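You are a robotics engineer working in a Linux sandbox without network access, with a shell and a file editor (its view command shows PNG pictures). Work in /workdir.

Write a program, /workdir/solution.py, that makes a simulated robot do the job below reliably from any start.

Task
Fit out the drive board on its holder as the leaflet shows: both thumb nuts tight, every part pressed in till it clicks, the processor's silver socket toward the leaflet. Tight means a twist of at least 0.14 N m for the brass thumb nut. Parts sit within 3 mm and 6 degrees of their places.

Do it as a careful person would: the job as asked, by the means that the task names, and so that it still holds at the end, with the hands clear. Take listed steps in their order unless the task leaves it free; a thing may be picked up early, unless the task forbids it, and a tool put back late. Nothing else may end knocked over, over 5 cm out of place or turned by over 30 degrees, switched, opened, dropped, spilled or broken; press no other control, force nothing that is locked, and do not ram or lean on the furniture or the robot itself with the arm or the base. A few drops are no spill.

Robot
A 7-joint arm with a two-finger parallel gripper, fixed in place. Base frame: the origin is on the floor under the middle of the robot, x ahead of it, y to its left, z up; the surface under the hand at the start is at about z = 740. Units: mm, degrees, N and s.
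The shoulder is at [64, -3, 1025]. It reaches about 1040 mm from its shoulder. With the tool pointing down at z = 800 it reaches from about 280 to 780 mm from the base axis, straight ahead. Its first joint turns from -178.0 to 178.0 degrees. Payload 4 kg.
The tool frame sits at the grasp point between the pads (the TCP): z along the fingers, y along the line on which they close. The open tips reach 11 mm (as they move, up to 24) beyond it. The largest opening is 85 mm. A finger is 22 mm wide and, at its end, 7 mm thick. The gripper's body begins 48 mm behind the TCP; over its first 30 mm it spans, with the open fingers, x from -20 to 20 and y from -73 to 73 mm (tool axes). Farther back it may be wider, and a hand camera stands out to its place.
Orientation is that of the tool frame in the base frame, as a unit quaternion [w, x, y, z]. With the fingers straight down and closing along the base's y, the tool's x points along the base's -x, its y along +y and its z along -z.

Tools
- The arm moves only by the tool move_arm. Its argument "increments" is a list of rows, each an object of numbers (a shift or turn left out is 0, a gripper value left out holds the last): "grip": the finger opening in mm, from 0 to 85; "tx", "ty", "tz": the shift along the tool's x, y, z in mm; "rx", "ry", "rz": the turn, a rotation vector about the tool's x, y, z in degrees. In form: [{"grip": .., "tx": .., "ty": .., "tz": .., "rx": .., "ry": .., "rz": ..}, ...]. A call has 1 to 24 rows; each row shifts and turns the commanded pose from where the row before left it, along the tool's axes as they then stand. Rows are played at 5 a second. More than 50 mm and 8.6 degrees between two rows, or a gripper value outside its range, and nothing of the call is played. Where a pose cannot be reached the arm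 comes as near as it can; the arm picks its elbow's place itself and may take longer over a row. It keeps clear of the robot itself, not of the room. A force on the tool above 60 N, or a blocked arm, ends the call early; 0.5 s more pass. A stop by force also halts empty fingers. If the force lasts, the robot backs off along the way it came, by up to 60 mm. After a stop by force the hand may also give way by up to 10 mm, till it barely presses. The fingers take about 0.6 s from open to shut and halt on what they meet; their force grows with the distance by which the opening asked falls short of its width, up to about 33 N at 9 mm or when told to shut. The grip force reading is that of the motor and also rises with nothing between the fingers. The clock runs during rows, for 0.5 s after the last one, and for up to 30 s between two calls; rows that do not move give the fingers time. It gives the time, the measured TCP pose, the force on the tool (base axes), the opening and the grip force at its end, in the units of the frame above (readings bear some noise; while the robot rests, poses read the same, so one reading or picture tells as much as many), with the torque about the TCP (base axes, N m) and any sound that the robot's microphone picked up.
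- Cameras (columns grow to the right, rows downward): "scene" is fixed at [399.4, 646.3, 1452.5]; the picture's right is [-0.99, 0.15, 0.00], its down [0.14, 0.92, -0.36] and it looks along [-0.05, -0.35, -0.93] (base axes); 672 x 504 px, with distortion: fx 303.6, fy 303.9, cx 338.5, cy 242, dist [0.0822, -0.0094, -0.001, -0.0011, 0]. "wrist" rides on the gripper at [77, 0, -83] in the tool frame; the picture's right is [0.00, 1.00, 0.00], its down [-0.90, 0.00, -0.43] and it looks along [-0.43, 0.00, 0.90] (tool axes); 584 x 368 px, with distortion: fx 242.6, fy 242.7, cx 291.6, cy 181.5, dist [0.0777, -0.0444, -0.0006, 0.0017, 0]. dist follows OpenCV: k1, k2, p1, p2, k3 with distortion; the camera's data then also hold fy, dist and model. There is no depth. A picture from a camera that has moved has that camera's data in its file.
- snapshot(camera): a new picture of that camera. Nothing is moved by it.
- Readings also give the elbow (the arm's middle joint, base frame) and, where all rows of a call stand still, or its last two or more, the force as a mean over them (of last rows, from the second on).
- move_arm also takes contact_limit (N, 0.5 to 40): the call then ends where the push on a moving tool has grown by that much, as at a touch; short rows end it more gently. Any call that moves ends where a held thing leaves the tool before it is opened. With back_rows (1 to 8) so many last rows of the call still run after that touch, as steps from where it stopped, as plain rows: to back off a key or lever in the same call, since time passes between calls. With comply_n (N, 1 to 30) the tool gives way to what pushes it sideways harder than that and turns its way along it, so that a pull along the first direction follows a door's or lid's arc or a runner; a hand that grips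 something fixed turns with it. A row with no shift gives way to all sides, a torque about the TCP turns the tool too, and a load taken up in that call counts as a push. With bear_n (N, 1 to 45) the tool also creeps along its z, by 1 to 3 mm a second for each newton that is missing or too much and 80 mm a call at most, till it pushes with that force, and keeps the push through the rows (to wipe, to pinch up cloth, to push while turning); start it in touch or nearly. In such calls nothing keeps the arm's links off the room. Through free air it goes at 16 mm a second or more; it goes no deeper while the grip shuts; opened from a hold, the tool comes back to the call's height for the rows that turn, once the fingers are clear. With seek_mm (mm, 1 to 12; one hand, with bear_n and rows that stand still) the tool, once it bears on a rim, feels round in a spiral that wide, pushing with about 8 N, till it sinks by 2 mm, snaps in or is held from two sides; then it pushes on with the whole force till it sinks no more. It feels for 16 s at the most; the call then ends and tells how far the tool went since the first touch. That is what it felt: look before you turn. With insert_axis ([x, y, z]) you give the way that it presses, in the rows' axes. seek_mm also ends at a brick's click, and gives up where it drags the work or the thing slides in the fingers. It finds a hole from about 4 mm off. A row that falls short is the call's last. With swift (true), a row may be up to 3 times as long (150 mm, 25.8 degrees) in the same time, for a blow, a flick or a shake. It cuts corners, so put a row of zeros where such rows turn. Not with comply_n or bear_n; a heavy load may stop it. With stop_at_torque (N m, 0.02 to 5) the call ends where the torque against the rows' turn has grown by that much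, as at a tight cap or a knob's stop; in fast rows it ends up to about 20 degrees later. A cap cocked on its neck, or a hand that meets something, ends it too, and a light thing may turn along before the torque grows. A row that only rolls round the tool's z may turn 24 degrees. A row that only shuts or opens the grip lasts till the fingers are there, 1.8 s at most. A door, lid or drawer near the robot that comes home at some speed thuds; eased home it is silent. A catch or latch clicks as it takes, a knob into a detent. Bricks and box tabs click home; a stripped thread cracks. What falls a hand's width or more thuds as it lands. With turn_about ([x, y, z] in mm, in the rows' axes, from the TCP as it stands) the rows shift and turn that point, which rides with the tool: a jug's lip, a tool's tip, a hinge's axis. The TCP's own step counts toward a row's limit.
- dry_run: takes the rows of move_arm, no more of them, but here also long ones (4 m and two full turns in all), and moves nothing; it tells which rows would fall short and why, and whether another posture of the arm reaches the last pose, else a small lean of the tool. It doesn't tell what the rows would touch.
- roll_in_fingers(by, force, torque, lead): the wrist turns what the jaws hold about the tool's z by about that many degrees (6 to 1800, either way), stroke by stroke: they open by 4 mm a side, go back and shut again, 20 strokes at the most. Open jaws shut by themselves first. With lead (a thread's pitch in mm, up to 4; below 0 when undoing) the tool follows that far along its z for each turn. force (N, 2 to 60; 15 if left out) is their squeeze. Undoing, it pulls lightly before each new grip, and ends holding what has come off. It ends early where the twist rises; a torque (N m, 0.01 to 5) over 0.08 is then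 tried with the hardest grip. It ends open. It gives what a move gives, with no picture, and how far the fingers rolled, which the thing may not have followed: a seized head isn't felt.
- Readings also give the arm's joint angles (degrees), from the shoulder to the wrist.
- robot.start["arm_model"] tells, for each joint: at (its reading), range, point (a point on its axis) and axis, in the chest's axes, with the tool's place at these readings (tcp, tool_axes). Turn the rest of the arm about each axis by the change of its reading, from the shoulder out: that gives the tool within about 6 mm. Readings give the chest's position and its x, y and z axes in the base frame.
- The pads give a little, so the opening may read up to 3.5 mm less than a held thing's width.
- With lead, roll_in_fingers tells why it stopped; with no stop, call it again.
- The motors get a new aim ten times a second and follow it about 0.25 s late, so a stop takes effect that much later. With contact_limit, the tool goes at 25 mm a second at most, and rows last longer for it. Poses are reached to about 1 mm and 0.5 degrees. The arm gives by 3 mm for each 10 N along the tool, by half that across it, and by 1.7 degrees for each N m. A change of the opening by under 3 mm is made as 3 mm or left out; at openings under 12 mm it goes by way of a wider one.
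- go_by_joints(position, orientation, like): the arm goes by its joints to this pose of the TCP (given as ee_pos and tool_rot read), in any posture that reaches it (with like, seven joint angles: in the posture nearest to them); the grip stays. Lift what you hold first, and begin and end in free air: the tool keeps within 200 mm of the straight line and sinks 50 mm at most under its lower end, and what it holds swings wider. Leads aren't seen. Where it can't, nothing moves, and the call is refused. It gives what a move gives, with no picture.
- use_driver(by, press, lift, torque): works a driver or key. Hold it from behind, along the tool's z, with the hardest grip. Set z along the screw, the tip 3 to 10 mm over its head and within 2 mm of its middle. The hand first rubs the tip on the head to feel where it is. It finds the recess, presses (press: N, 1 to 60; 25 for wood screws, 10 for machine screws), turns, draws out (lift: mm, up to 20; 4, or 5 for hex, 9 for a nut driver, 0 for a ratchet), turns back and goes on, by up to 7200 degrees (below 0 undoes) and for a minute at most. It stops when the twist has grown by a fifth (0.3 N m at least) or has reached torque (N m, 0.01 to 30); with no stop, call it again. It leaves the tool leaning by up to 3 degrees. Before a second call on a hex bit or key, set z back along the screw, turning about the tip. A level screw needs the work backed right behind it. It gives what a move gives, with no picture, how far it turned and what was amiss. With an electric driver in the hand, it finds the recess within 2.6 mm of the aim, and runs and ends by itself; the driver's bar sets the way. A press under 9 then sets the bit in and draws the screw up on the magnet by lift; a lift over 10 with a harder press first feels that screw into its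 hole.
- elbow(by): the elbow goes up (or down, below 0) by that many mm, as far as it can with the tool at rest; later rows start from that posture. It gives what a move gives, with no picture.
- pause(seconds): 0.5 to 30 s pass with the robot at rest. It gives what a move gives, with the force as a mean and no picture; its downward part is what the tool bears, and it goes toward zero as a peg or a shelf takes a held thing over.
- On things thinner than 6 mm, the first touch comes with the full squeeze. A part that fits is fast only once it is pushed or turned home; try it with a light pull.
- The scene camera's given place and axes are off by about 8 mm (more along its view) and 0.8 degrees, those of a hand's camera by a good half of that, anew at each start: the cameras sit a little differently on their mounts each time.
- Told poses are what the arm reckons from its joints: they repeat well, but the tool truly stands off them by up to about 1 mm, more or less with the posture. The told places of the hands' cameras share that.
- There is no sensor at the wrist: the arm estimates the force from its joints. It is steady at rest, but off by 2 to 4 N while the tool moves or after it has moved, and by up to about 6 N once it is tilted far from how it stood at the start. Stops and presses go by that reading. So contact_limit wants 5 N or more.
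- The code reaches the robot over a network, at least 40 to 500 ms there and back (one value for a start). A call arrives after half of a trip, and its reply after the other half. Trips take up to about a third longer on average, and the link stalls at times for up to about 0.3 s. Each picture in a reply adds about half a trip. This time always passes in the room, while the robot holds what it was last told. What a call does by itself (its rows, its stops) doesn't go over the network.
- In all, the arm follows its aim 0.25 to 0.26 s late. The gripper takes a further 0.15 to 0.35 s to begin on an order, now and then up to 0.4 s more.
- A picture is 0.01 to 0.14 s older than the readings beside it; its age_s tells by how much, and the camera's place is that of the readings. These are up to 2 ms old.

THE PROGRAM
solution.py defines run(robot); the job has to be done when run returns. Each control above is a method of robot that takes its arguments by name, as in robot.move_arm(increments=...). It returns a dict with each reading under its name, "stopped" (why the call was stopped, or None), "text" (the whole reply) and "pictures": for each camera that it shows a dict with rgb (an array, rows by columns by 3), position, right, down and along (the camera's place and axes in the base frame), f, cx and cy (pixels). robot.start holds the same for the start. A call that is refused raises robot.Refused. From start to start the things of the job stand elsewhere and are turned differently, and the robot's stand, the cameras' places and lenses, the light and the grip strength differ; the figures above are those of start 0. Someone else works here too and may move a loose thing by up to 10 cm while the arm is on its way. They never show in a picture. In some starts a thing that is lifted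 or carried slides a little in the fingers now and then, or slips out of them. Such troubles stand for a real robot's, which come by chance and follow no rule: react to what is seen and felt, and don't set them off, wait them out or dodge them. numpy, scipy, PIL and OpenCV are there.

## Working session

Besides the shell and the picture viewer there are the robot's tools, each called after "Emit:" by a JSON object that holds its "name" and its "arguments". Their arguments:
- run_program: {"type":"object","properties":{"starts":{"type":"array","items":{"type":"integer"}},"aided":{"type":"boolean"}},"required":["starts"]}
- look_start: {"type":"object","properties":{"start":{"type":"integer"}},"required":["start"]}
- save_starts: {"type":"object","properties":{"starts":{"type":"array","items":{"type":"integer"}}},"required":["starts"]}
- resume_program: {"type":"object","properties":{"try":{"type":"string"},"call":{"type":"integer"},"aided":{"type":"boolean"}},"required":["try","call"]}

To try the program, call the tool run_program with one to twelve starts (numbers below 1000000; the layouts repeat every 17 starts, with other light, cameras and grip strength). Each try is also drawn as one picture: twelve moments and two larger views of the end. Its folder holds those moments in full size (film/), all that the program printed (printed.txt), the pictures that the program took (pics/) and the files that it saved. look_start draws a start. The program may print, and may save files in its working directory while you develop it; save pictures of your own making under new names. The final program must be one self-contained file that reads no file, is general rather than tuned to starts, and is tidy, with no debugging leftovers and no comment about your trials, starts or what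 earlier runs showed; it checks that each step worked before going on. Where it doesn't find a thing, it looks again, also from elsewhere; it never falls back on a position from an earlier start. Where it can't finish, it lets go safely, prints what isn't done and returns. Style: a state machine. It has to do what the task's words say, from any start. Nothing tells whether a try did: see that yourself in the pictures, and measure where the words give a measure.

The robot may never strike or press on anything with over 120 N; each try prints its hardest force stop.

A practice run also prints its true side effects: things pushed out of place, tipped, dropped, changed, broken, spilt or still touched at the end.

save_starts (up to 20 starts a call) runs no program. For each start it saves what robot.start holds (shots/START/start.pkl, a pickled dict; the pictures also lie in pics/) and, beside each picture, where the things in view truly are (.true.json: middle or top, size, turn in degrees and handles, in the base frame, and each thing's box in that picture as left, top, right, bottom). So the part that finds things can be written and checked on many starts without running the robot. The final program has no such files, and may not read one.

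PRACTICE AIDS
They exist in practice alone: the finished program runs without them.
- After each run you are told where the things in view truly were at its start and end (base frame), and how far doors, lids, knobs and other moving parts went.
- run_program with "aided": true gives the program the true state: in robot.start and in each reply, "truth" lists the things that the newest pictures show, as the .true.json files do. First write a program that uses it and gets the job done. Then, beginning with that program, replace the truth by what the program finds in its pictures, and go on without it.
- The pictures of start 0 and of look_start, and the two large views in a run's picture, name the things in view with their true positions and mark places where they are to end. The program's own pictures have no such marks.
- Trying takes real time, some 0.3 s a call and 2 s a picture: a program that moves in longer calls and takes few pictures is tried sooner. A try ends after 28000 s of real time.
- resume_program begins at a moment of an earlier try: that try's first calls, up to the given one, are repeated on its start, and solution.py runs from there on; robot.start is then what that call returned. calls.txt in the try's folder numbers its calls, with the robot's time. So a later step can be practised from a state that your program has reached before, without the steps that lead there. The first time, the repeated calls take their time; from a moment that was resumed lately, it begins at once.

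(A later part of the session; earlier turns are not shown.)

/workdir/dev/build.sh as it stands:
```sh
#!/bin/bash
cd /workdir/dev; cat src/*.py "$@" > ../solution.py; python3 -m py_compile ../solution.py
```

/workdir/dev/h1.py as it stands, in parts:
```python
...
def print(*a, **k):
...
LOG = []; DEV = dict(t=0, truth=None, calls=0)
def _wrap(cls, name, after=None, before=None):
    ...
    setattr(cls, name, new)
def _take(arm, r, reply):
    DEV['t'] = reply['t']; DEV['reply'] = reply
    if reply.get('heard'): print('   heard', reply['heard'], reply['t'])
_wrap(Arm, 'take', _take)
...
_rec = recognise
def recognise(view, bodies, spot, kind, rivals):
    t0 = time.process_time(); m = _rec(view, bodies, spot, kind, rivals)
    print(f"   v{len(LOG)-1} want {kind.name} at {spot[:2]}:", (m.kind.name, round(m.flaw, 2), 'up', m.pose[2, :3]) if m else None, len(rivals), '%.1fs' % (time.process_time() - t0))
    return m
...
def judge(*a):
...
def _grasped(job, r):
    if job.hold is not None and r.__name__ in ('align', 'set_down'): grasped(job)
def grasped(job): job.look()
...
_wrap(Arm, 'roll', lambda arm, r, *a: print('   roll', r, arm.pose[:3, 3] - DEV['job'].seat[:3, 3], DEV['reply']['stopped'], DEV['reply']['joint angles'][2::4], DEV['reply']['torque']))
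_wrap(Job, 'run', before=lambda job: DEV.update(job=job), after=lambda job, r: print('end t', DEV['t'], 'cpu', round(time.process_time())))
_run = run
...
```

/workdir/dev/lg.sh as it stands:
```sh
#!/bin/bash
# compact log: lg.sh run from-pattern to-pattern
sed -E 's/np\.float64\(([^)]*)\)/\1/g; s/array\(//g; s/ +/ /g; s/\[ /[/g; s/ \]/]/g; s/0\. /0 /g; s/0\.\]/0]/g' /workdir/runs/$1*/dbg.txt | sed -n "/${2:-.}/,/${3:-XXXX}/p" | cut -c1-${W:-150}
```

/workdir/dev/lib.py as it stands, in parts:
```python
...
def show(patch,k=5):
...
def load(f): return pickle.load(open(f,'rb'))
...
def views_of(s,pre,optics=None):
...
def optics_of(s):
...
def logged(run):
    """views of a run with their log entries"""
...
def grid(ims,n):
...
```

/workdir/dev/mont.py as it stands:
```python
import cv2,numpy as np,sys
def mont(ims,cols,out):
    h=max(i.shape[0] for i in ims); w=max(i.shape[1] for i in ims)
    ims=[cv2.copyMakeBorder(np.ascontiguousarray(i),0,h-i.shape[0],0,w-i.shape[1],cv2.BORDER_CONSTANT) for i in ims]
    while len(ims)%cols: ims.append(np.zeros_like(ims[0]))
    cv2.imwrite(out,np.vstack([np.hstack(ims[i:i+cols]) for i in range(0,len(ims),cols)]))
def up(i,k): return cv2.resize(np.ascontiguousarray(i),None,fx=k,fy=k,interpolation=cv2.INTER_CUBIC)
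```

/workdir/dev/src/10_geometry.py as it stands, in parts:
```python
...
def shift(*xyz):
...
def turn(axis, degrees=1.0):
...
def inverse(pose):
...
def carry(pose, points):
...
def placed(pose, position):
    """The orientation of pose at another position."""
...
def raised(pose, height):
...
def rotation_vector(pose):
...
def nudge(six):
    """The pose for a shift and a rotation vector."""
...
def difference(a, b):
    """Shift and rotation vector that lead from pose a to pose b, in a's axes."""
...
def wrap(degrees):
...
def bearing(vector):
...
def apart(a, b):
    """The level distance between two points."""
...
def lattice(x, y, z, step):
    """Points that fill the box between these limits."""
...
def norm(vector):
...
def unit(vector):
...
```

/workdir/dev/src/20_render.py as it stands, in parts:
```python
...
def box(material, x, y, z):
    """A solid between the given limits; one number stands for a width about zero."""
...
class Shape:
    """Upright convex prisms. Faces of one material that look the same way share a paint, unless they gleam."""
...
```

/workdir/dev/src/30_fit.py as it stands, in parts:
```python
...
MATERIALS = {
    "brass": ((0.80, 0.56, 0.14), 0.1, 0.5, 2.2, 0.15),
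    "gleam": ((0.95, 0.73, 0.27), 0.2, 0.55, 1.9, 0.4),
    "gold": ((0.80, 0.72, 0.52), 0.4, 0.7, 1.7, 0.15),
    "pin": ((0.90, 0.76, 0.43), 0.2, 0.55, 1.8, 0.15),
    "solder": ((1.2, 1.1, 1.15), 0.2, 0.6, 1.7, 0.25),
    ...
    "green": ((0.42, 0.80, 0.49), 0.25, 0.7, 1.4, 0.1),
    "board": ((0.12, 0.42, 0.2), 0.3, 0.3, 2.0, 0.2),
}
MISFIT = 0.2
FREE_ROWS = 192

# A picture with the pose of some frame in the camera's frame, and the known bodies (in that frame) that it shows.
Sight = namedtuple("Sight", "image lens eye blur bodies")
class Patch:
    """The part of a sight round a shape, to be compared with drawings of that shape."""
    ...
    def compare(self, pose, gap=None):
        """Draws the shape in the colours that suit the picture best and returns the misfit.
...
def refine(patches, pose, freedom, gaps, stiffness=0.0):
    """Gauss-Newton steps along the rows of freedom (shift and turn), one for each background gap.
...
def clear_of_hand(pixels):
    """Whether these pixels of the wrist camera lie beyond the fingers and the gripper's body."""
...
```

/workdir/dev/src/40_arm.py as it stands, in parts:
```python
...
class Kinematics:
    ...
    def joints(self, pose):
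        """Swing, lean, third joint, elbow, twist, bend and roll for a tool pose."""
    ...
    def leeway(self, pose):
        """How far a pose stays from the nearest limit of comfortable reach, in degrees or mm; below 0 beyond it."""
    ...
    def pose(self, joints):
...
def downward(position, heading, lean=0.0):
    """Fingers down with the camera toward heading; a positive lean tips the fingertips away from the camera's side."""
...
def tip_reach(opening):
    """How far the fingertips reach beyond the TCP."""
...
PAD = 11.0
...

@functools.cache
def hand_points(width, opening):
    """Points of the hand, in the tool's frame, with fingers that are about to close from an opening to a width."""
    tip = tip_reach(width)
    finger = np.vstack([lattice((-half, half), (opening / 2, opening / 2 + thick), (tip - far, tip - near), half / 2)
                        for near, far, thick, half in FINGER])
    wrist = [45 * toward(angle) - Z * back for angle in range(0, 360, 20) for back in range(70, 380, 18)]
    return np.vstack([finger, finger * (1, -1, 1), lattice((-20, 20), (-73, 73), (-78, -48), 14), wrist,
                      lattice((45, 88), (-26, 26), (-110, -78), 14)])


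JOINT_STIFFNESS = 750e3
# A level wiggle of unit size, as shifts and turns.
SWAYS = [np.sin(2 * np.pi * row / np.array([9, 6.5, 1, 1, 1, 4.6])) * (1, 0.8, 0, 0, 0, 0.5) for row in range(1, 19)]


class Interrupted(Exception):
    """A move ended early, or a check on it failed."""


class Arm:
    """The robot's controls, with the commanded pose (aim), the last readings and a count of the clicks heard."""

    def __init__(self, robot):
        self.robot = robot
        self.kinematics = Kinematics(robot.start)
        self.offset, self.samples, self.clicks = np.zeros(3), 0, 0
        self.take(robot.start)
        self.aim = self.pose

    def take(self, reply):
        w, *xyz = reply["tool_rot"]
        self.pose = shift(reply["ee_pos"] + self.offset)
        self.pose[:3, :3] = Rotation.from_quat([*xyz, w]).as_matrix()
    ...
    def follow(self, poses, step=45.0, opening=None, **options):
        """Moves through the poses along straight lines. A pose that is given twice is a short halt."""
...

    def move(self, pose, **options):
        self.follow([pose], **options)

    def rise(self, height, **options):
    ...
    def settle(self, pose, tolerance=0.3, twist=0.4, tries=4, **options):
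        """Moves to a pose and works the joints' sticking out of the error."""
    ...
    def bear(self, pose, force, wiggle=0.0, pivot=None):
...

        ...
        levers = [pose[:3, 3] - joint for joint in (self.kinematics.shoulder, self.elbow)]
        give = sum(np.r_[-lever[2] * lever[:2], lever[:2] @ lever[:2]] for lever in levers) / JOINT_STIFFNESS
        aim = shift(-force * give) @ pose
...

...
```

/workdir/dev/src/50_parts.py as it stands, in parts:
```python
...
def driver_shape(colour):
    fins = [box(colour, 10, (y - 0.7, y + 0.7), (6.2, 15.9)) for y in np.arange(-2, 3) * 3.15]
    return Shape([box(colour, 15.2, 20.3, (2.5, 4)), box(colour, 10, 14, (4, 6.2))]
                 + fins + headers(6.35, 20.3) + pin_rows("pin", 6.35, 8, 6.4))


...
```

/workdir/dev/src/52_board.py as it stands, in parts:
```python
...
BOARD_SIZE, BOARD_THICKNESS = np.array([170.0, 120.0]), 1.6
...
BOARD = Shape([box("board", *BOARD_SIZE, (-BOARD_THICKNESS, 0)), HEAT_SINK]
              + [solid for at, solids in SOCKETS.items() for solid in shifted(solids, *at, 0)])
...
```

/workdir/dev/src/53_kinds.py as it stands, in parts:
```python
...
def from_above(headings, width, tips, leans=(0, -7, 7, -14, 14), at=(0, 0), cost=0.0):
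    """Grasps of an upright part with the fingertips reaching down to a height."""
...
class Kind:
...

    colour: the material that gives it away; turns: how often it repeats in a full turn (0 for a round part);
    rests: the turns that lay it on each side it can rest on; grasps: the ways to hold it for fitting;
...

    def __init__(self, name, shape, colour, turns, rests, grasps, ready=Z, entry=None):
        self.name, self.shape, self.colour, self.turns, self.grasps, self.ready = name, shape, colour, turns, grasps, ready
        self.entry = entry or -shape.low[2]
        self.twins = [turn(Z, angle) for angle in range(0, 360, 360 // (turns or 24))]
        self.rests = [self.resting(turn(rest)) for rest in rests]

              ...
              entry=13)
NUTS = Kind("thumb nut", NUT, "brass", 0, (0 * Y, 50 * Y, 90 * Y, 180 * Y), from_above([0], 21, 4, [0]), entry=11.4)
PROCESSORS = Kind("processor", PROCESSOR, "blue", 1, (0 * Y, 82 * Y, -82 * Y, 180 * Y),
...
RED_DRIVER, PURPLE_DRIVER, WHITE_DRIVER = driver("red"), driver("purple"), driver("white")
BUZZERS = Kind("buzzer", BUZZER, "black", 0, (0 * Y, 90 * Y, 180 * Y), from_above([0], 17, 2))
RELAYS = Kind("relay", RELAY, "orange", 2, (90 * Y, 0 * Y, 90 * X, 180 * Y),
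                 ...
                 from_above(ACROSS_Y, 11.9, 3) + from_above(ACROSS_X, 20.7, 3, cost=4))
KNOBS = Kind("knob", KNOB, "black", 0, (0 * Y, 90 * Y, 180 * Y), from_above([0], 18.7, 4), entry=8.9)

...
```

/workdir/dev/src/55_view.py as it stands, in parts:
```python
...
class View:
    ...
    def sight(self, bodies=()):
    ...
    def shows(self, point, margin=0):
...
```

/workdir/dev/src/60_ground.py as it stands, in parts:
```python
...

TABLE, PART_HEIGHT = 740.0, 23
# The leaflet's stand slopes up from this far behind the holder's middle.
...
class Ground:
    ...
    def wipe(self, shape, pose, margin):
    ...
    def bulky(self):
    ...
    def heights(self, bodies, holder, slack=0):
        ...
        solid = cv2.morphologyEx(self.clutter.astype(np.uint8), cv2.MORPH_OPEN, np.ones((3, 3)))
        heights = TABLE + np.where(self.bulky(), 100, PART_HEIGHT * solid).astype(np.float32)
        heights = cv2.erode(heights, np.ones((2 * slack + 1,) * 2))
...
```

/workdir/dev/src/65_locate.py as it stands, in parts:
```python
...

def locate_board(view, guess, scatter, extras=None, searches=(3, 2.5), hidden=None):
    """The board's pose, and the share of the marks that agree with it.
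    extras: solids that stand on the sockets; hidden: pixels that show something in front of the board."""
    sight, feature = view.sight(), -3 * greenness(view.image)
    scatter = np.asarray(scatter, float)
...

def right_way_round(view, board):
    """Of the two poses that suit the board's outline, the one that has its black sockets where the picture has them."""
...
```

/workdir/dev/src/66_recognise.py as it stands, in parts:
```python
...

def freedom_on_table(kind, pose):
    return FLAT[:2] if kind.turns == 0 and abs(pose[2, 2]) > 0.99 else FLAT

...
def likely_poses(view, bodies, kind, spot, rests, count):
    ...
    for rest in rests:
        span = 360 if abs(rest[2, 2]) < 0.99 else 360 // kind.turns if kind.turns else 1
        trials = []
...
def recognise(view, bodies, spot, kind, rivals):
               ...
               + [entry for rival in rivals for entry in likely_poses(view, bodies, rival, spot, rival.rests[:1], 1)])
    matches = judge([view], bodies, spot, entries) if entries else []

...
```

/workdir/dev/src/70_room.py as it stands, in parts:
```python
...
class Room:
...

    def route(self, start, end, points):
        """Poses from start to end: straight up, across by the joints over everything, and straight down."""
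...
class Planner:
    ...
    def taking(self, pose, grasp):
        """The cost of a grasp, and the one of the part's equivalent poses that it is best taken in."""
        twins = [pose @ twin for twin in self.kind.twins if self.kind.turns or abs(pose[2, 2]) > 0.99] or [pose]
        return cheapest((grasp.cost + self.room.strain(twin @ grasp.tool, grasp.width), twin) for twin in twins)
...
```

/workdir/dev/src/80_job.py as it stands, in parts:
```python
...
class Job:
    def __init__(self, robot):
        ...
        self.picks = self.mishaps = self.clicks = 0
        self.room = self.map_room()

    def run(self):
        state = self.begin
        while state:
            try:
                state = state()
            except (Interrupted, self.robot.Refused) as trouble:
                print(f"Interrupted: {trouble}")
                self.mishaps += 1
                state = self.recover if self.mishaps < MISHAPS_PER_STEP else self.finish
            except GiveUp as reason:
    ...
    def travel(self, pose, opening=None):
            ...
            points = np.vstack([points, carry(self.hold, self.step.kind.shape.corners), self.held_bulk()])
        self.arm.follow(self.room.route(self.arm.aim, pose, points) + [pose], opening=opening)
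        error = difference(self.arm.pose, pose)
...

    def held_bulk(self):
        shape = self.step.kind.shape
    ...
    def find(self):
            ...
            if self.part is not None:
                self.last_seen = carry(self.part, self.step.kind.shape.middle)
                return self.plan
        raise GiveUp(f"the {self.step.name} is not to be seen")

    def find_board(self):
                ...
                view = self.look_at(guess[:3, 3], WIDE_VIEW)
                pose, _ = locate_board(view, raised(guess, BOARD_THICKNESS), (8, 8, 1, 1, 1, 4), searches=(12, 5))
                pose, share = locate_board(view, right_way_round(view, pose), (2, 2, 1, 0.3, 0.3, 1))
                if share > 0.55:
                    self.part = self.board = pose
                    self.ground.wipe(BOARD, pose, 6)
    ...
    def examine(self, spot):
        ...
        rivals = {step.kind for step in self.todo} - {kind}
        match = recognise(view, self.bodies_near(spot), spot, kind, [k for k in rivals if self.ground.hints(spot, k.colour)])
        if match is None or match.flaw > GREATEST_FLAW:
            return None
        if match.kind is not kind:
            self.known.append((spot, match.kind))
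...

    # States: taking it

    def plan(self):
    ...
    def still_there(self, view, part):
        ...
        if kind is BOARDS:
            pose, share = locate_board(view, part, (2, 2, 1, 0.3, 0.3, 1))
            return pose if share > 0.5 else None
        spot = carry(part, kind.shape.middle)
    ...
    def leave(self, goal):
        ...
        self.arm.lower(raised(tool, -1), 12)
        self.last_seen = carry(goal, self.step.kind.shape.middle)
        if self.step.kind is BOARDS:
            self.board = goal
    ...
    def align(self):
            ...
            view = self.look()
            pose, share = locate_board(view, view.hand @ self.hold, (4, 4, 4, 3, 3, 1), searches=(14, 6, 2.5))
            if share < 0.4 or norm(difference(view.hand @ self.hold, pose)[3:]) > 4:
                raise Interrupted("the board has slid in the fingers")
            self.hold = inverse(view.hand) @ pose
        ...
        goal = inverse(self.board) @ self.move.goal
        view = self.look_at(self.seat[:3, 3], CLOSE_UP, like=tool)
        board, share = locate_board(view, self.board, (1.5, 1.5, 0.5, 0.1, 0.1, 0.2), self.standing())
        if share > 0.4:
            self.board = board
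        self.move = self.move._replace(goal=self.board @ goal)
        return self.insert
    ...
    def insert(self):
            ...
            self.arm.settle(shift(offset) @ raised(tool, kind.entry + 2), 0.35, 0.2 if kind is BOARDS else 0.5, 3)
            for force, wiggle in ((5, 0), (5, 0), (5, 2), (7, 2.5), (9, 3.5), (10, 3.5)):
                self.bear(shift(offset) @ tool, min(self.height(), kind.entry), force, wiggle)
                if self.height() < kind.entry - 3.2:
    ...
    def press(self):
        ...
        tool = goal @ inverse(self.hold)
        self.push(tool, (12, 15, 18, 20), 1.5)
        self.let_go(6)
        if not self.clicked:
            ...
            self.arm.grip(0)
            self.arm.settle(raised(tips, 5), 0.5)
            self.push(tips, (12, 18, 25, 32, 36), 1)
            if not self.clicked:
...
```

View /workdir/dev/a.png

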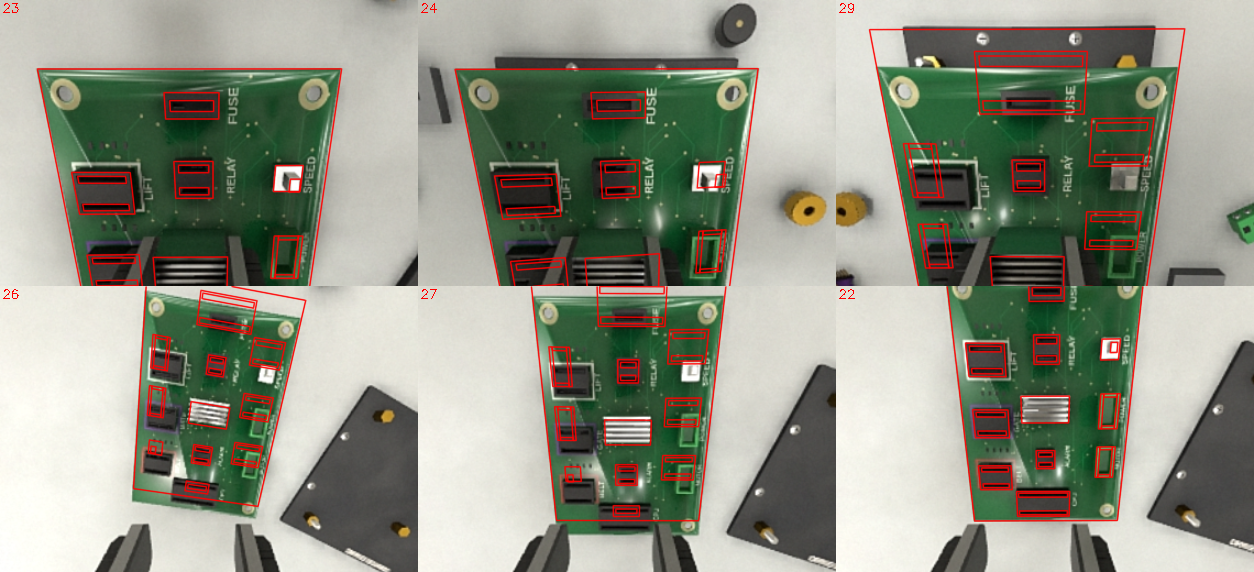

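```bash
cd /workdir/dev; W=70 ./lg.sh 037_start2 "v37 align" "Fitted" | tail -n +2; W=70 ./lg.sh 037_start7 "v37 align" "Fitted" | tail -n +2; cat > t5.py <<'E'
from lib import *
ims=[]
for run,I in (('037_start2',(72,75,105)),('037_start7',(70,72,73))):
    L,V=logged(run)
    for i in I:
        v=V[i]; T=[t for t in L[i]['truth'] if 'white' in t['name']][0]; spot=np.array([*T['centre'][:2],740.])
        m=recognise(v,[],spot,WHITE_DRIVER,[]); print(run,i,L[i]['name'],round(m.flaw,2),carry(m.pose,m.kind.shape.middle)-T['centre'],bearing(m.pose[:3,0]),m.pose[2,:3],T['yaw'],T['tilt'])
        p=Patch(v.sight(),m.kind.shape,m.pose,11); p.compare(m.pose,1.5); ims.append(show(p,3))
cv2.imwrite('a.png',grid(ims,2))
E
export OMP_NUM_THREADS=1; python3 t5.py
```

```text
 insert 5 0 at [-1.1 -0.2 6.5] F [0.3 1. 3.] w 18.0
 insert 5 0 at [-1.1 -0.2 6.5] F [0.4 1. 2.9] w 18.0
 insert 5 2 at [-1. -0.2 6.3] F [-1. 0.7 3.7] w 18.0
 insert 7 2.5 at [-0.9 -0.2 6.2] F [1.5 1. 3.1] w 18.0
 insert 9 3.5 at [-0.8 -0.3 6.2] F [4. 3.6 6.3] w 18.0
 insert 10 3.5 at [-0.8 -0.3 6.1] F [3.5 3.9 6.9] w 18.0
 insert 5 0 at [-1.7 -0.3 5.9] F [1.1 2.2 2.5] w 18.0
 insert 5 0 at [-1.7 -0.3 5.9] F [0.2 2.3 3.5] w 18.0
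 insert 5 2 at [-2. -0.2 5.6] F [0.8 1.3 3.5] w 18.0
 insert 7 2.5 at [-1.8 -0.2 5.2] F [1.5 1.6 4.3] w 18.0
 insert 9 3.5 at [-1.9 -0.2 4.8] F [2.7 3. 5.9] w 18.0
 insert 10 3.5 at [-1.8 -0.1 3.9] F [2.4 2.9 5.4] w 18.0
 push 12 0 at [-0.1 -0.1 3.9] F [4.5 3.3 7.2] w 18.0
 push 15 1.5 at [-0.3 -0.2 3.4] F [7.8 4.3 8.] w 18.0
 push 18 1.5 at [-0.2 -0.2 3.] F [5.3 4.4 10.6] w 18.0
 heard snap 735.6
 push 20 1.5 at [-0.5 -0.3 0.3] F [8.1 5.6 9.3] w 18.0
Fitted: processor
 insert 5 0 at [-1.4 -0 7.] F [2.5 1.3 5.8] w 18.0
 insert 5 0 at [-1.4 -0 7.] F [2.4 1.3 5.8] w 18.0
 insert 5 2 at [-1. 0.1 6.7] F [3.6 1.1 3.6] w 18.0
 insert 7 2.5 at [-0.4 0.3 6.5] F [3. 1.4 5.6] w 18.0
 insert 9 3.5 at [-0.5 0.3 6.5] F [5.7 2.4 5.4] w 18.0
 insert 10 3.5 at [-0.3 0.2 6.4] F [3.9 2.1 5.5] w 18.0
 insert 5 0 at [-1.1 0.2 6.3] F [2.8 1.3 3.7] w 18.0
 insert 5 0 at [-1.1 0.2 6.3] F [2.8 1.2 3.7] w 18.0
 insert 5 2 at [-1.9 0.2 6.] F [0.7 3. 4.6] w 18.0
 insert 7 2.5 at [-1.6 0.2 5.6] F [2.6 0.7 6.] w 18.0
 insert 9 3.5 at [-1.5 0.3 4.6] F [1.6 3.2 4.9] w 18.0
 insert 10 3.5 at [-1.6 0.1 4.1] F [3.6 2. 5.7] w 18.0
 push 12 0 at [0.2 0.1 4.1] F [4.8 1.9 6.8] w 18.0
 push 15 1.5 at [0.1 0.1 3.8] F [5.7 2.8 7.9] w 18.0
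 push 18 1.5 at [0.2 0.1 3.2] F [4.9 4.2 9.7] w 18.0
 heard snap 699.8
 push 20 1.5 at [0.1 0.1 0.4] F [7.6 4.3 8.4] w 18.0
Fitted: processor
037_start2 72 examine 0.8 [-1.14 -0.99  0.15] 131.74642323930703 [0. 0. 1.] 131.0 0
037_start2 75 examine 0.83 [-0.83 -0.83  0.15] 131.60971879900197 [0. 0. 1.] 131.0 0
037_start2 105 examine 0.86 [0.19 0.32 0.15] 130.88125346195523 [0. 0. 1.] 131.0 0
037_start7 70 pick 0.33 [0.58 0.01 0.38] 71.02564950926212 [-0.97  0.   -0.22] -108.0 103
037_start7 72 examine 0.51 [-0.14 -0.2   0.15] 59.725773135610496 [0. 0. 1.] 60.0 0
037_start7 73 pick 0.91 [ 0.34 -0.45  0.15] 149.47967971805096 [0. 0. 1.] 60.0 0
```

View /workdir/dev/a.png

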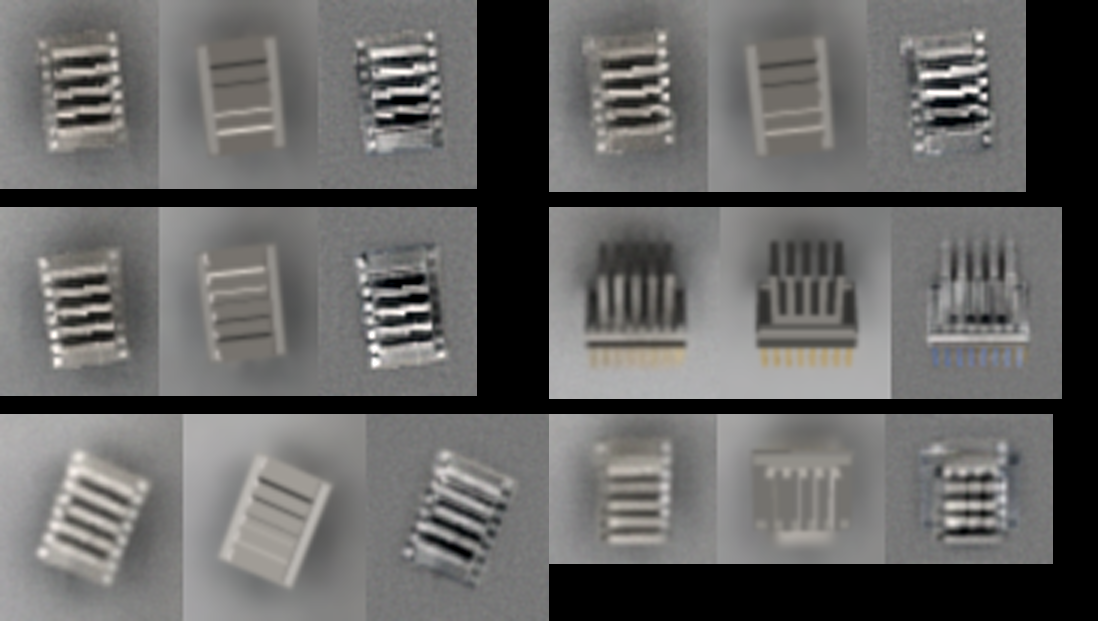

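```bash
cd /workdir/dev; rm -rf src_old3; cp -r src src_old3; cat > ed.py <<'E'
import sys
def sub(f,a,b,n=1):
    p='/workdir/dev/src/'+f; s=open(p).read()
    assert s.count(a)>=1,(f,a)
    assert n==0 or s.count(a)==n,(f,a,s.count(a))
    open(p,'w').write(s.replace(a,b))
def between(f,a,b,new):
    p='/workdir/dev/src/'+f; s=open(p).read(); i=s.index(a); j=s.index(b,i) if b else len(s)
    open(p,'w').write(s[:i]+new+s[j:])
E
cat > p1.py <<'E'
from ed import *
sub('30_fit.py','''    "board": ((0.12, 0.42, 0.2), 0.3, 0.3, 2.0, 0.2),
}
''','''    "board": ((0.12, 0.42, 0.2), 0.3, 0.3, 2.0, 0.2),
    "finger": ((0.3, 0.3, 0.31), 0.2, 0.2, 4.0, 0.05),
}
MATERIALS.update({colour + " groove": (MATERIALS[colour][0], 0.1, 0.15, 1.0, 0.1) for colour in ("red", "purple", "white")})
''')
sub('50_parts.py','''box(colour, 10, 14, (4, 6.2))]
                 + fins''','''box(colour, 10, 14, (4, 6.2))]
                 + [box(colour + " groove", 10, 14, (6.2, 6.22))] + fins''')
sub('50_parts.py','(6.2, 15.9))','(6.22, 15.9))')
# kinds
sub('53_kinds.py','''turns: how often it repeats in a full turn (0 for a round part);''','''turns: how often it repeats in a full turn; is_round: whether its body is;''')
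sub('53_kinds.py','''ready=Z, entry=None):
        self.name, self.shape, self.colour, self.turns, self.grasps, self.ready = name, shape, colour, turns, grasps, ready
        self.entry = entry or -shape.low[2]
        self.twins = [turn(Z, angle) for angle in range(0, 360, 360 // (turns or 24))]''','''ready=Z, entry=None, is_round=False):
        self.name, self.shape, self.colour, self.turns, self.grasps, self.ready = name, shape, colour, turns, grasps, ready
        self.entry, self.is_round = entry or -shape.low[2], is_round
        self.twins = [turn(Z, angle) for angle in range(0, 360, 360 // turns)]''')
sub('53_kinds.py','''"brass", 0, (0 * Y, 50 * Y, 90 * Y, 180 * Y), from_above([0], 21, 4, [0]), entry=11.4)''','''"brass", 24, (0 * Y, 50 * Y, 90 * Y, 180 * Y), from_above([0], 21, 4, [0]), entry=11.4,
            is_round=True)''')
sub('53_kinds.py','''"black", 0, (0 * Y, 90 * Y, 180 * Y), from_above([0], 17, 2))''','''"black", 2, (0 * Y, 90 * Y, 180 * Y), from_above(range(0, 360, 15), 17, 2, (0, -7, 7)),
               is_round=True)''')
sub('53_kinds.py','''"black", 0, (0 * Y, 90 * Y, 180 * Y), from_above([0], 18.7, 4), entry=8.9)''','''"black", 24, (0 * Y, 90 * Y, 180 * Y), from_above([0], 18.7, 4), entry=8.9, is_round=True)''')
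sub('66_recognise.py','''def freedom_on_table(kind, pose):
    return FLAT[:2] if kind.turns == 0 and abs(pose[2, 2]) > 0.99 else FLAT''','''def on_end(pose):
    return abs(pose[2, 2]) > 0.99


def freedom_on_table(kind, pose):
    return FLAT[:2] if kind.is_round and on_end(pose) else FLAT''')
sub('66_recognise.py','''360 if abs(rest[2, 2]) < 0.99 else 360 // kind.turns if kind.turns else 1''','''360 if not on_end(rest) else 1 if kind.is_round else 360 // kind.turns''')
sub('70_room.py','''if self.kind.turns or abs(pose[2, 2]) > 0.99] or [pose]''','''if on_end(pose) or not self.kind.is_round] or [pose]''')
sub('60_ground.py','TABLE, PART_HEIGHT = 740.0, 23','TABLE, PART_HEIGHT, BULK_HEIGHT = 740.0, 23, 150')
sub('60_ground.py','self.bulky(), 100,','self.bulky(), BULK_HEIGHT,')
# in hand
open('src/66_recognise.py','a').write('''def held_pose(view, shape, hold, opening):
    """Fits a held part's pose in the tool's frame, for a slide and a tilt between the pads."""
    tip = tip_reach(opening)
    fingers = Shape([box("finger", 2 * PAD, (side * opening / 2, side * (opening / 2 + 6.5)), (tip - 37.5, tip)) for side in (-1, 1)])
    sight = Sight(1.7 * view.image, view.lens, inverse(view.optics.mount), view.optics.blur, [(fingers, np.eye(4))])
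    return refine([Patch(sight, shape, hold, 16)], hold, np.eye(6)[[0, 1, 4]], (8, 6, 5, 4, 3, 2, 1.5, 1.5), (2, 30, 0.5))[0]


''')
# board
between('65_locate.py','def locate_board','    sight, feature','''def locate_board(view, guess, scatter, extras=None, searches=(3, 2.5)):
    """The board's pose, and the share of the marks that agree with it. extras: solids that stand on the sockets."""
''')
between('65_locate.py','def right_way_round',None,'''@functools.cache
def board_pattern():
    """Points of the board's bare face, points just outside its outline, and points on its black sockets."""
    plane = lattice((-89, 89), (-64, 64), (0, 0), 4)
    outside = (abs(plane[:, :2]) - BOARD_SIZE / 2).max(1)
    covered = np.any([((plane[:, :2] > outline.min(0) - 4) & (plane[:, :2] < outline.max(0) + 4)).all(1)
                      for _, outline, _ in BOARD.solids[1:]], axis=0)
    tops = [lattice(*zip(outline.min(0) + 3, outline.max(0) - 3), (top, top), 4)
            for material, outline, (_, top) in BOARD.solids if material == "black"]
    return plane[(outside < -2) & ~covered][::2], plane[outside > 3], np.vstack(tops)


def board_match(view, poses):
    """For each pose, from 0 to 1, how well the green in the picture suits the board."""
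    green = np.clip(cv2.GaussianBlur(greenness(view.image) / (view.image.mean(2) + 0.15), (0, 0), 0.7) / 0.2, 0, 1)

    def share(points, pose):
        pixels = view.pixels(carry(pose, points)).astype(np.float32)
        pixels = pixels[clear_of_hand(pixels) & (pixels[:, 0] > 0) & (pixels[:, 0] < view.lens.width - 1)]
        return cv2.remap(green, pixels[None], None, cv2.INTER_LINEAR).mean() if len(pixels) > len(points) / 5 else 0.5

    return np.array([share(bare, pose) - share(rim, pose) - share(tops, pose) for bare, rim, tops in [board_pattern()] for pose in poses])


def search_board(view, guess):
    """The board's pose near a rough guess, either way round; None if the picture doesn't show it there."""
    poses = [guess @ shift(x, y, 0) @ turn(Z, yaw + flip)
             for x, y, yaw in lattice((-24, 24), (-24, 24), (-8, 8), 4) for flip in (0, 180)]
    pose, _ = locate_board(view, poses[board_match(view, poses).argmax()], (4, 4, 2, 1, 1, 3), searches=(7, 3, 2.5))
    return pose if board_match(view, [pose])[0] > 0.5 else None


''')
# arm
sub('40_arm.py','''    def move(self, pose, **options):''','''    def arrived(self):
        """Whether the tool is where it was sent. Keeps the aim in step with the readings."""
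        error = difference(self.aim, self.pose)
        near = norm(error[:3]) < 3 and norm(error[3:]) < 2
        self.aim = self.aim @ nudge(error * (0.25 if near else 1))
        return near

    def move(self, pose, **options):''')
sub('40_arm.py','np.r_[-lever[2] * lever[:2],','np.r_[-0.75 * lever[2] * lever[:2],')
# room
sub('70_room.py','''    def route(self, start, end, points):''','''    def peepholes(self, spot, mount):
        """Poses, well apart, from which the camera sees the foot of what stands at a spot from the side."""
        options = [(lean + min(self.kinematics.leeway(pose), 20) / 10 - distance / 10, heading, pose)
                   for heading in range(0, 360, 10) for lean in (30, 38) for distance in (150, 175, 220)
                   for facing in [downward(np.zeros(3), heading, lean)]
                   for pose in [shift(spot - carry(facing @ mount, unit([0, -0.05, 1]) * distance)) @ facing]
                   if self.clears(pose, 85)]
        headings = []
        for _, heading, pose in sorted(options, key=lambda option: -option[0]):
            sightline = np.linspace(spot, carry(pose, mount[:3, 3]), 60)[4:]
            if all(abs(wrap(heading - other)) > 45 for other in headings) and self.gap(np.eye(4), sightline, TIGHT) > 0:
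                headings.append(heading)
                yield pose

    def route(self, start, end, points):''')
# job
between('80_job.py','        self.arm.follow(self.room.route','    def held_bulk','''        for _ in range(2):
            self.arm.follow(self.room.route(self.arm.aim, pose, points) + [pose], opening=opening)
            if self.arm.arrived():
                return
        raise Interrupted("the arm fell short of a pose")

''')
between('80_job.py','                pose, _ = locate_board(view, raised(guess','                    self.part = self.board = pose','''                pose = search_board(view, raised(guess, BOARD_THICKNESS))
                if pose is not None:
''')
sub('80_job.py','''self.step.kind.shape.middle)
                return self.plan
''','''self.step.kind.shape.middle)
                return self.read_pins if self.step.kind is BUZZERS and self.part[2, 2] > 0.99 else self.plan
''')
sub('80_job.py','''    # States: taking it
''','''    def read_pins(self):
        """Finds how a round part is turned, from low views of the pins that it stands on."""
        spot = np.array([*self.part[:2, 3], TABLE + 2])
        self.ground.wipe(self.step.kind.shape, self.part, 9)
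        poses = list(itertools.islice(self.map_room().peepholes(spot, self.optics.mount), 4))
        views = []
        for pose in poses:
            self.travel(pose, 85)
            views.append(self.look())
        self.part = turned_by_pins(views, self.bodies_near(spot), self.step.kind, self.part)
        return self.plan

    # States: taking it
''')
sub('80_job.py','''            self.room = self.map_room()
        return self.align if self.move.to_seat else self.set_down
''','''            self.room = self.map_room()
        elif self.move.to_seat:
            self.hold = shift(self.slide(self.look())[0] * X) @ self.hold
        return self.align if self.move.to_seat else self.set_down

    def slide(self, view):
        """How far the held part shows off its place along the pads, and by how much tilted."""
        shape = self.step.kind.shape
        seen = held_pose(view, shape, self.hold, self.arm.opening)
        return (carry(seen, shape.middle) - carry(self.hold, shape.middle))[0], rotation_vector(seen @ inverse(self.hold))[1]
''')
sub('80_job.py','''            pose, share = locate_board(view, part, (2, 2, 1, 0.3, 0.3, 1))
            return pose if share > 0.5 else None''','''            pose, _ = locate_board(view, part, (2, 2, 1, 0.3, 0.3, 1))
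            return pose if board_match(view, [pose])[0] > 0.5 else None''')
between('80_job.py','            pose, share = locate_board(view, view.hand @ self.hold','                raise Interrupted("the board has slid','''            across = abs(self.hold[1, :3])
            pose, _ = locate_board(view, view.hand @ self.hold, np.r_[3 - 2.7 * across, 0.1 + 3 * across], searches=(8, 4, 2.5))
            if board_match(view, [pose])[0] < 0.5 or norm(difference(view.hand @ self.hold, pose)[3:]) > 4:
''')
sub('80_job.py','''like=tool)
        board, share''','''like=tool)
        slide, tilt = self.slide(view)
        if abs(slide) > 1.3 or (abs(tilt) > 8 and kind is not BUZZERS):
            raise Interrupted(f"the {self.step.name} has slid in the fingers")
        board, share''')
sub('80_job.py','''0.5, 3)
            for force, wiggle in ((5, 0), (5, 0), (5, 2), (7, 2.5), (9, 3.5), (10, 3.5)):''','''0.5, 3)
            self.arm.rise(-2.5)
            for force, wiggle in ((5, 0), (5, 2), (7, 2.5), (9, 3.5), (11, 3.5), (13, 3)):''')
sub('80_job.py','''        self.push(tool, (12, 15, 18, 20), 1.5)
        self.let_go(6)''','''        self.push(tool, (13, 16, 19, 22), 1.5)
        height = self.height()
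        self.let_go(6)''')
sub('80_job.py','''            self.arm.settle(raised(tips, 5), 0.5)
''','''            self.arm.settle(raised(tips, max(height, 0) + 2), 0.5)
            self.arm.rise(-2.5)
''')
open('src/66_recognise.py','a').write('''def turned_by_pins(views, bodies, kind, pose):
    """The pose of an upright round part, turned so that its pins suit these views from the side."""
    return pose


''')
E
python3 p1.py; sed -i 's/T=load(.targets.pkl.); start/T=load("targets.pkl"); start/' w3.py
cat > t6.py <<'E'
from lib import *
T=load('targets.pkl'); rng=np.random.default_rng(0)
for s in range(17):
    o,H=optics_of(s); t=[t for t in T if t[0]==s][0]; b=raised(t[5],1.6); C=views_of(s,'c',o)
    v=max(C,key=lambda v:sum(v.shows(p) for p in carry(b,board_pattern()[0][::9])))
    out=[]
    for k in range(2):
        g=b@shift(*rng.uniform(-18,18,2),0)@turn(Z,rng.uniform(-6,6)+180*k); t0=time.time(); p=search_board(v,g)
        out.append('None' if p is None else '%.1f %.1f'%(norm(difference(b,p)[:3]),norm(difference(b,p)[3:])))
    p=b if p is None else p
    print(s,out,board_match(v,[p,p@turn(Z,180),p@shift(12,0,0),p@shift(0,5,0),p@shift(12,0,0)@turn(Z,180)]),'%.1fs'%(time.time()-t0))
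for run in ('037_start4','037_start2','037_start7','036_start4'):
    L,V=logged(run)
    for i,e in enumerate(L):
        if e['step']==0 and e['name'] in('align','grasped'):
            v=V[i]; h=e['hold']; a=abs(h[1,:3]); p,s=locate_board(v,v.hand@h,np.r_[3-2.7*a,0.1+3*a],searches=(8,4,2.5))
            print(run,i,e['name'],difference(v.hand@h,p),round(s,2),board_match(v,[p]),[t['tilt'] for t in e['truth'] if 'drive board' in t['name']][:1])
E
export OMP_NUM_THREADS=1; python3 t6.py; python3 t5.py
```

```text
0 ['1.6 0.1', '1.6 0.1'] [ 0.93 -0.01  0.07  0.47 -0.08] 0.5s
1 ['1.6 0.0', '1.6 0.1'] [ 0.92 -0.01  0.1   0.5  -0.04] 0.5s
2 ['1.6 0.0', '1.6 0.0'] [ 0.91 -0.07  0.05  0.54 -0.09] 0.5s
3 ['1.6 0.1', '1.6 0.2'] [ 0.86 -0.12  0.04  0.51 -0.11] 0.5s
4 ['1.6 0.0', '1.6 0.0'] [ 0.94 -0.07  0.09  0.47 -0.13] 0.5s
5 ['1.5 0.0', '1.5 0.0'] [ 0.94 -0.04  0.04  0.47 -0.04] 0.5s
6 ['1.6 0.1', '1.6 0.0'] [ 0.92 -0.04  0.05  0.54 -0.07] 0.5s
7 ['1.6 0.1', '1.6 0.1'] [ 0.92 -0.05  0.03  0.53 -0.11] 0.5s
8 ['1.5 0.1', '1.5 0.1'] [ 0.95 -0.04  0.08  0.53 -0.08] 0.6s
9 ['1.5 0.0', '1.5 0.1'] [ 0.91 -0.04  0.08  0.55 -0.08] 0.6s
10 ['1.6 0.0', '1.6 0.0'] [ 0.96 -0.02  0.1   0.53 -0.07] 0.6s
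11 ['1.6 0.0', '1.6 0.0'] [ 0.91 -0.04  0.06  0.5  -0.06] 0.5s
12 ['1.6 0.2', '1.6 0.2'] [ 0.94  0.01  0.14  0.49 -0.01] 0.5s
13 ['1.6 0.1', '1.6 0.0'] [ 0.94 -0.07  0.09  0.5  -0.13] 0.5s
14 ['1.6 0.1', '1.6 0.1'] [ 0.96 -0.04  0.12  0.55 -0.05] 0.5s
15 ['1.6 0.0', '1.6 0.0'] [0.92 0.01 0.12 0.45 0.  ] 0.5s
16 ['1.6 0.0', '1.6 0.0'] [ 0.9  -0.1   0.13  0.49 -0.08] 0.5s
037_start4 23 grasped [0.15 0.21 0.32 0.01 0.16 0.02] 0.84 [0.93] [0]
037_start4 24 align [ 0.15  0.06  0.39 -0.01  0.13  0.08] 0.82 [0.94] [0]
037_start4 28 grasped [ 0.06  0.41  0.26  0.06 -0.96 -0.01] 0.67 [0.05] [0]
037_start4 29 align [ 0.06  0.44  0.    0.06 -0.81 -0.02] 0.67 [0.08] [1]
037_start2 23 grasped [-0.5   0.21  0.24  0.1   0.07 -0.04] 0.75 [0.95] [0]
037_start2 24 align [-0.39  0.09  0.27  0.06 -0.09  0.03] 0.77 [0.92] [1]
037_start7 23 grasped [-0.04 -0.86  1.05 -0.56 -0.03  0.07] 0.81 [0.91] [0]
037_start7 24 align [ 0.07 -0.59  1.01 -0.43  0.01  0.1 ] 0.79 [0.91] [0]
037_start2 72 examine 0.6 [-0.46 -0.39  0.15] 131.4397452254309 [0. 0. 1.] 131.0 0
037_start2 75 examine 0.64 [-0.1  -0.3   0.15] 131.65647408685794 [0. 0. 1.] 131.0 0
037_start2 105 examine 0.59 [-0.32 -0.47  0.15] 131.81636025427022 [0. 0. 1.] 131.0 0
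037_start7 70 pick 0.32 [0.59 0.03 0.38] 70.94196710336765 [-0.97  0.   -0.22] -108.0 103
037_start7 72 examine 0.33 [ 0.32 -0.51  0.15] 59.56374206025855 [0. 0. 1.] 60.0 0
037_start7 73 pick 0.92 [ 0.5  -0.73  0.15] 152.93581903735577 [0. 0. 1.] 60.0 0Traceback (most recent call last):
  File "/workdir/dev/t6.py", line 13, in <module>
    L,V=logged(run)
        ~~~~~~^^^^^
  File "/workdir/dev/lib.py", line 71, in logged
    d=glob.glob(f'/workdir/runs/{run}*')[0]; L=load(d+'/log.pkl'); out=[]
                                               ~~~~^^^^^^^^^^^^^^
  File "/workdir/dev/lib.py", line 26, in load
    def load(f): return pickle.load(open(f,'rb'))
                                    ~~~~^^^^^^^^
FileNotFoundError: [Errno 2] No such file or directory: '/workdir/runs/036_start4/log.pkl'
```

View /workdir/dev/a.png

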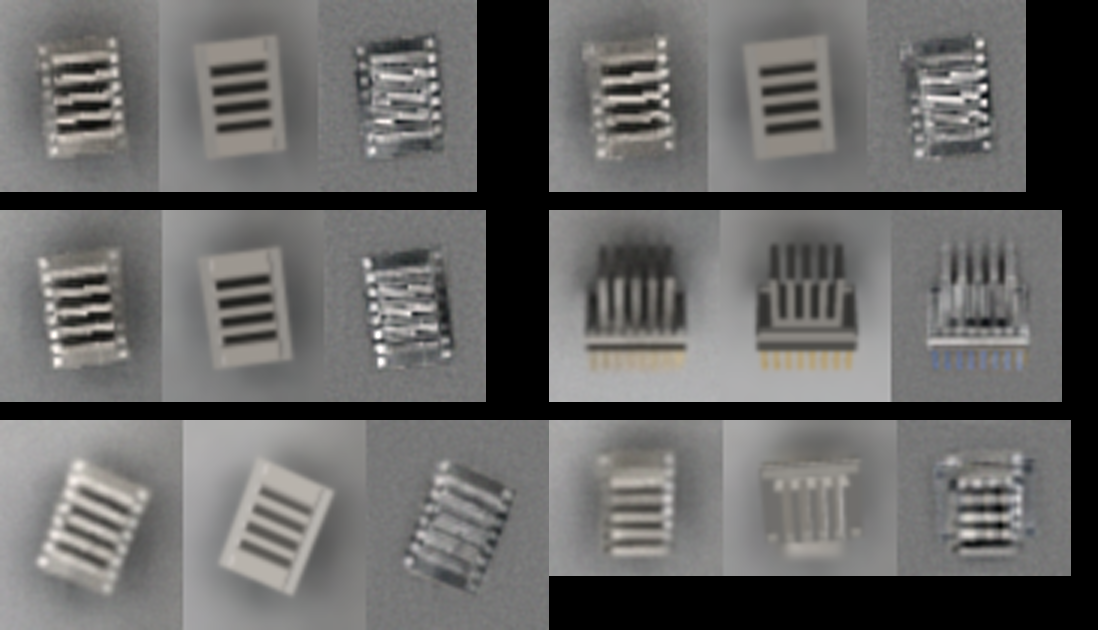

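```bash
cd /workdir/dev; cat > p2.py <<'E'
from ed import *
sub('65_locate.py','''    return pose if board_match(view, [pose])[0] > 0.5 else None
''','''    return pose if shows_board(view, pose) else None
''')
sub('65_locate.py','''def search_board(''','''def shows_board(view, pose):
    return board_match(view, [pose])[0] > 0.62


def search_board(''')
sub('80_job.py','board_match(view, [pose])[0] > 0.5','shows_board(view, pose)')
sub('80_job.py','board_match(view, [pose])[0] < 0.5','not shows_board(view, pose)')
between('66_recognise.py','def recognise','    matches = judge([view], bodies, spot, entries) if','''def recognise(view, bodies, spot, kind, rivals, expected=None):
    """The best match for what lies at a spot: a part of that kind on any side, or a rival on its usual side."""
    entries = (likely_poses(view, bodies, kind, spot, kind.rests[:2], 3) + likely_poses(view, bodies, kind, spot, kind.rests[2:], 1)
               + [entry for rival in rivals for entry in likely_poses(view, bodies, rival, spot, rival.rests[:1], 1)])
    if expected is not None:
        entries.append((kind, polish([view], bodies, kind, expected)))
''')
between('80_job.py','        match = recognise(','        if match.kind is not kind','''        expected = self.part if self.part is not None and apart(carry(self.part, kind.shape.middle), spot) < 10 else None
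        match = recognise(view, self.bodies_near(spot), spot, kind, [k for k in rivals if self.ground.hints(spot, k.colour)], expected)
        if match is None or match.flaw > (GREATEST_FLAW if expected is None else 1):
            return None
''')
sub('80_job.py','''        self.last_seen = carry(goal, self.step.kind.shape.middle)
''','''        self.part, self.last_seen = goal, carry(goal, self.step.kind.shape.middle)
''')
E
python3 p2.py
python3 - <<'E'
s=open('/workdir/dev/h1.py').read()
s=s.replace('''def recognise(view, bodies, spot, kind, rivals):
    t0 = time.process_time(); m = _rec(view, bodies, spot, kind, rivals)''','''def recognise(view, bodies, spot, kind, rivals, *a):
    t0 = time.process_time(); m = _rec(view, bodies, spot, kind, rivals, *a)''')
s=s.replace('''    if job.hold is not None and r.__name__ in ('align', 'set_down'): grasped(job)''','''    if job.hold is not None and r.__name__ == 'set_down': grasped(job)''')
s=s.replace('''    if reply.get('heard'):''','''    odd = [l for l in reply.get('text', '').split('\\n') if l and not l.startswith(_PLAIN)]
    if odd and reply['t'] > 0 and 'fingers rolled' not in reply: print('   text', reply['t'], ' / '.join(odd)[:260])
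    if reply.get('heard'):''')
s=s.replace('''def _take(arm''','''_PLAIN = ('t:', 'ee_pos', 'tool_rot', 'force', 'torque', 'gripper_width', 'grip_force', 'joint angles', 'elbow', 'chest', 'heard', 'mean force')
def _take(arm''')
s=s.replace('''_wrap(Job, 'run', before''','''_wrap(Job, 'slide', lambda job, r, view: print(f"   v{len(LOG)-1} slide {r[0]:.1f} tilt {r[1]:.0f}"))
_arrived = Arm.arrived
def _arr(arm):
    e = difference(arm.aim, arm.pose); r = _arrived(arm)
    if not r: print('   short', DEV['t'], e, arm.pose[:3, 3], DEV['reply']['joint angles'], arm.kinematics.joints(arm.pose))
    return r
Arm.arrived = _arr
_wrap(Job, 'run', before''')
open('/workdir/dev/h1.py','w').write(s)
E
cat > o_buz.py <<'E'

STEPS = (STEPS[0], STEPS[3], STEPS[7])
def turned_by_pins(views, bodies, kind, pose):
    T = [t for e in LOG[-6:] for t in e['truth'] if 'buzzer' in t['name']][-1]
    print('   pins', len(views), T['yaw'])
    return placed(turn(Z, T['yaw']), pose[:3, 3])
E
./build.sh h1.py o_goon.py o_buz.py; python3 -c "
import pickle; print(pickle.load(open('/workdir/shots/0/start.pkl','rb')).get('text','')[:900])"
```

```text
t: 0.0
ee_pos: [303.8, 345.1, 1017.5]
tool_rot: [0.0, 0.0, 1.0, 0.0]
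force: [0.0, 0.0, 0.0]
torque: [0.0, 0.0, 0.0]
gripper_width: 85.2
grip_force: 0.0
joint angles: [54.6, 17.2, -0.1, 91.3, 0.1, 71.5, 125.3]
elbow: [135.9, 98.2, 1427.1]
chest position: [-0.0, -0.1, 1024.9]
chest axes: [[1.0, 0.0004, 0.0], [-0.0004, 1.0, 0.0], [0.0, 0.0, 1.0]]
```

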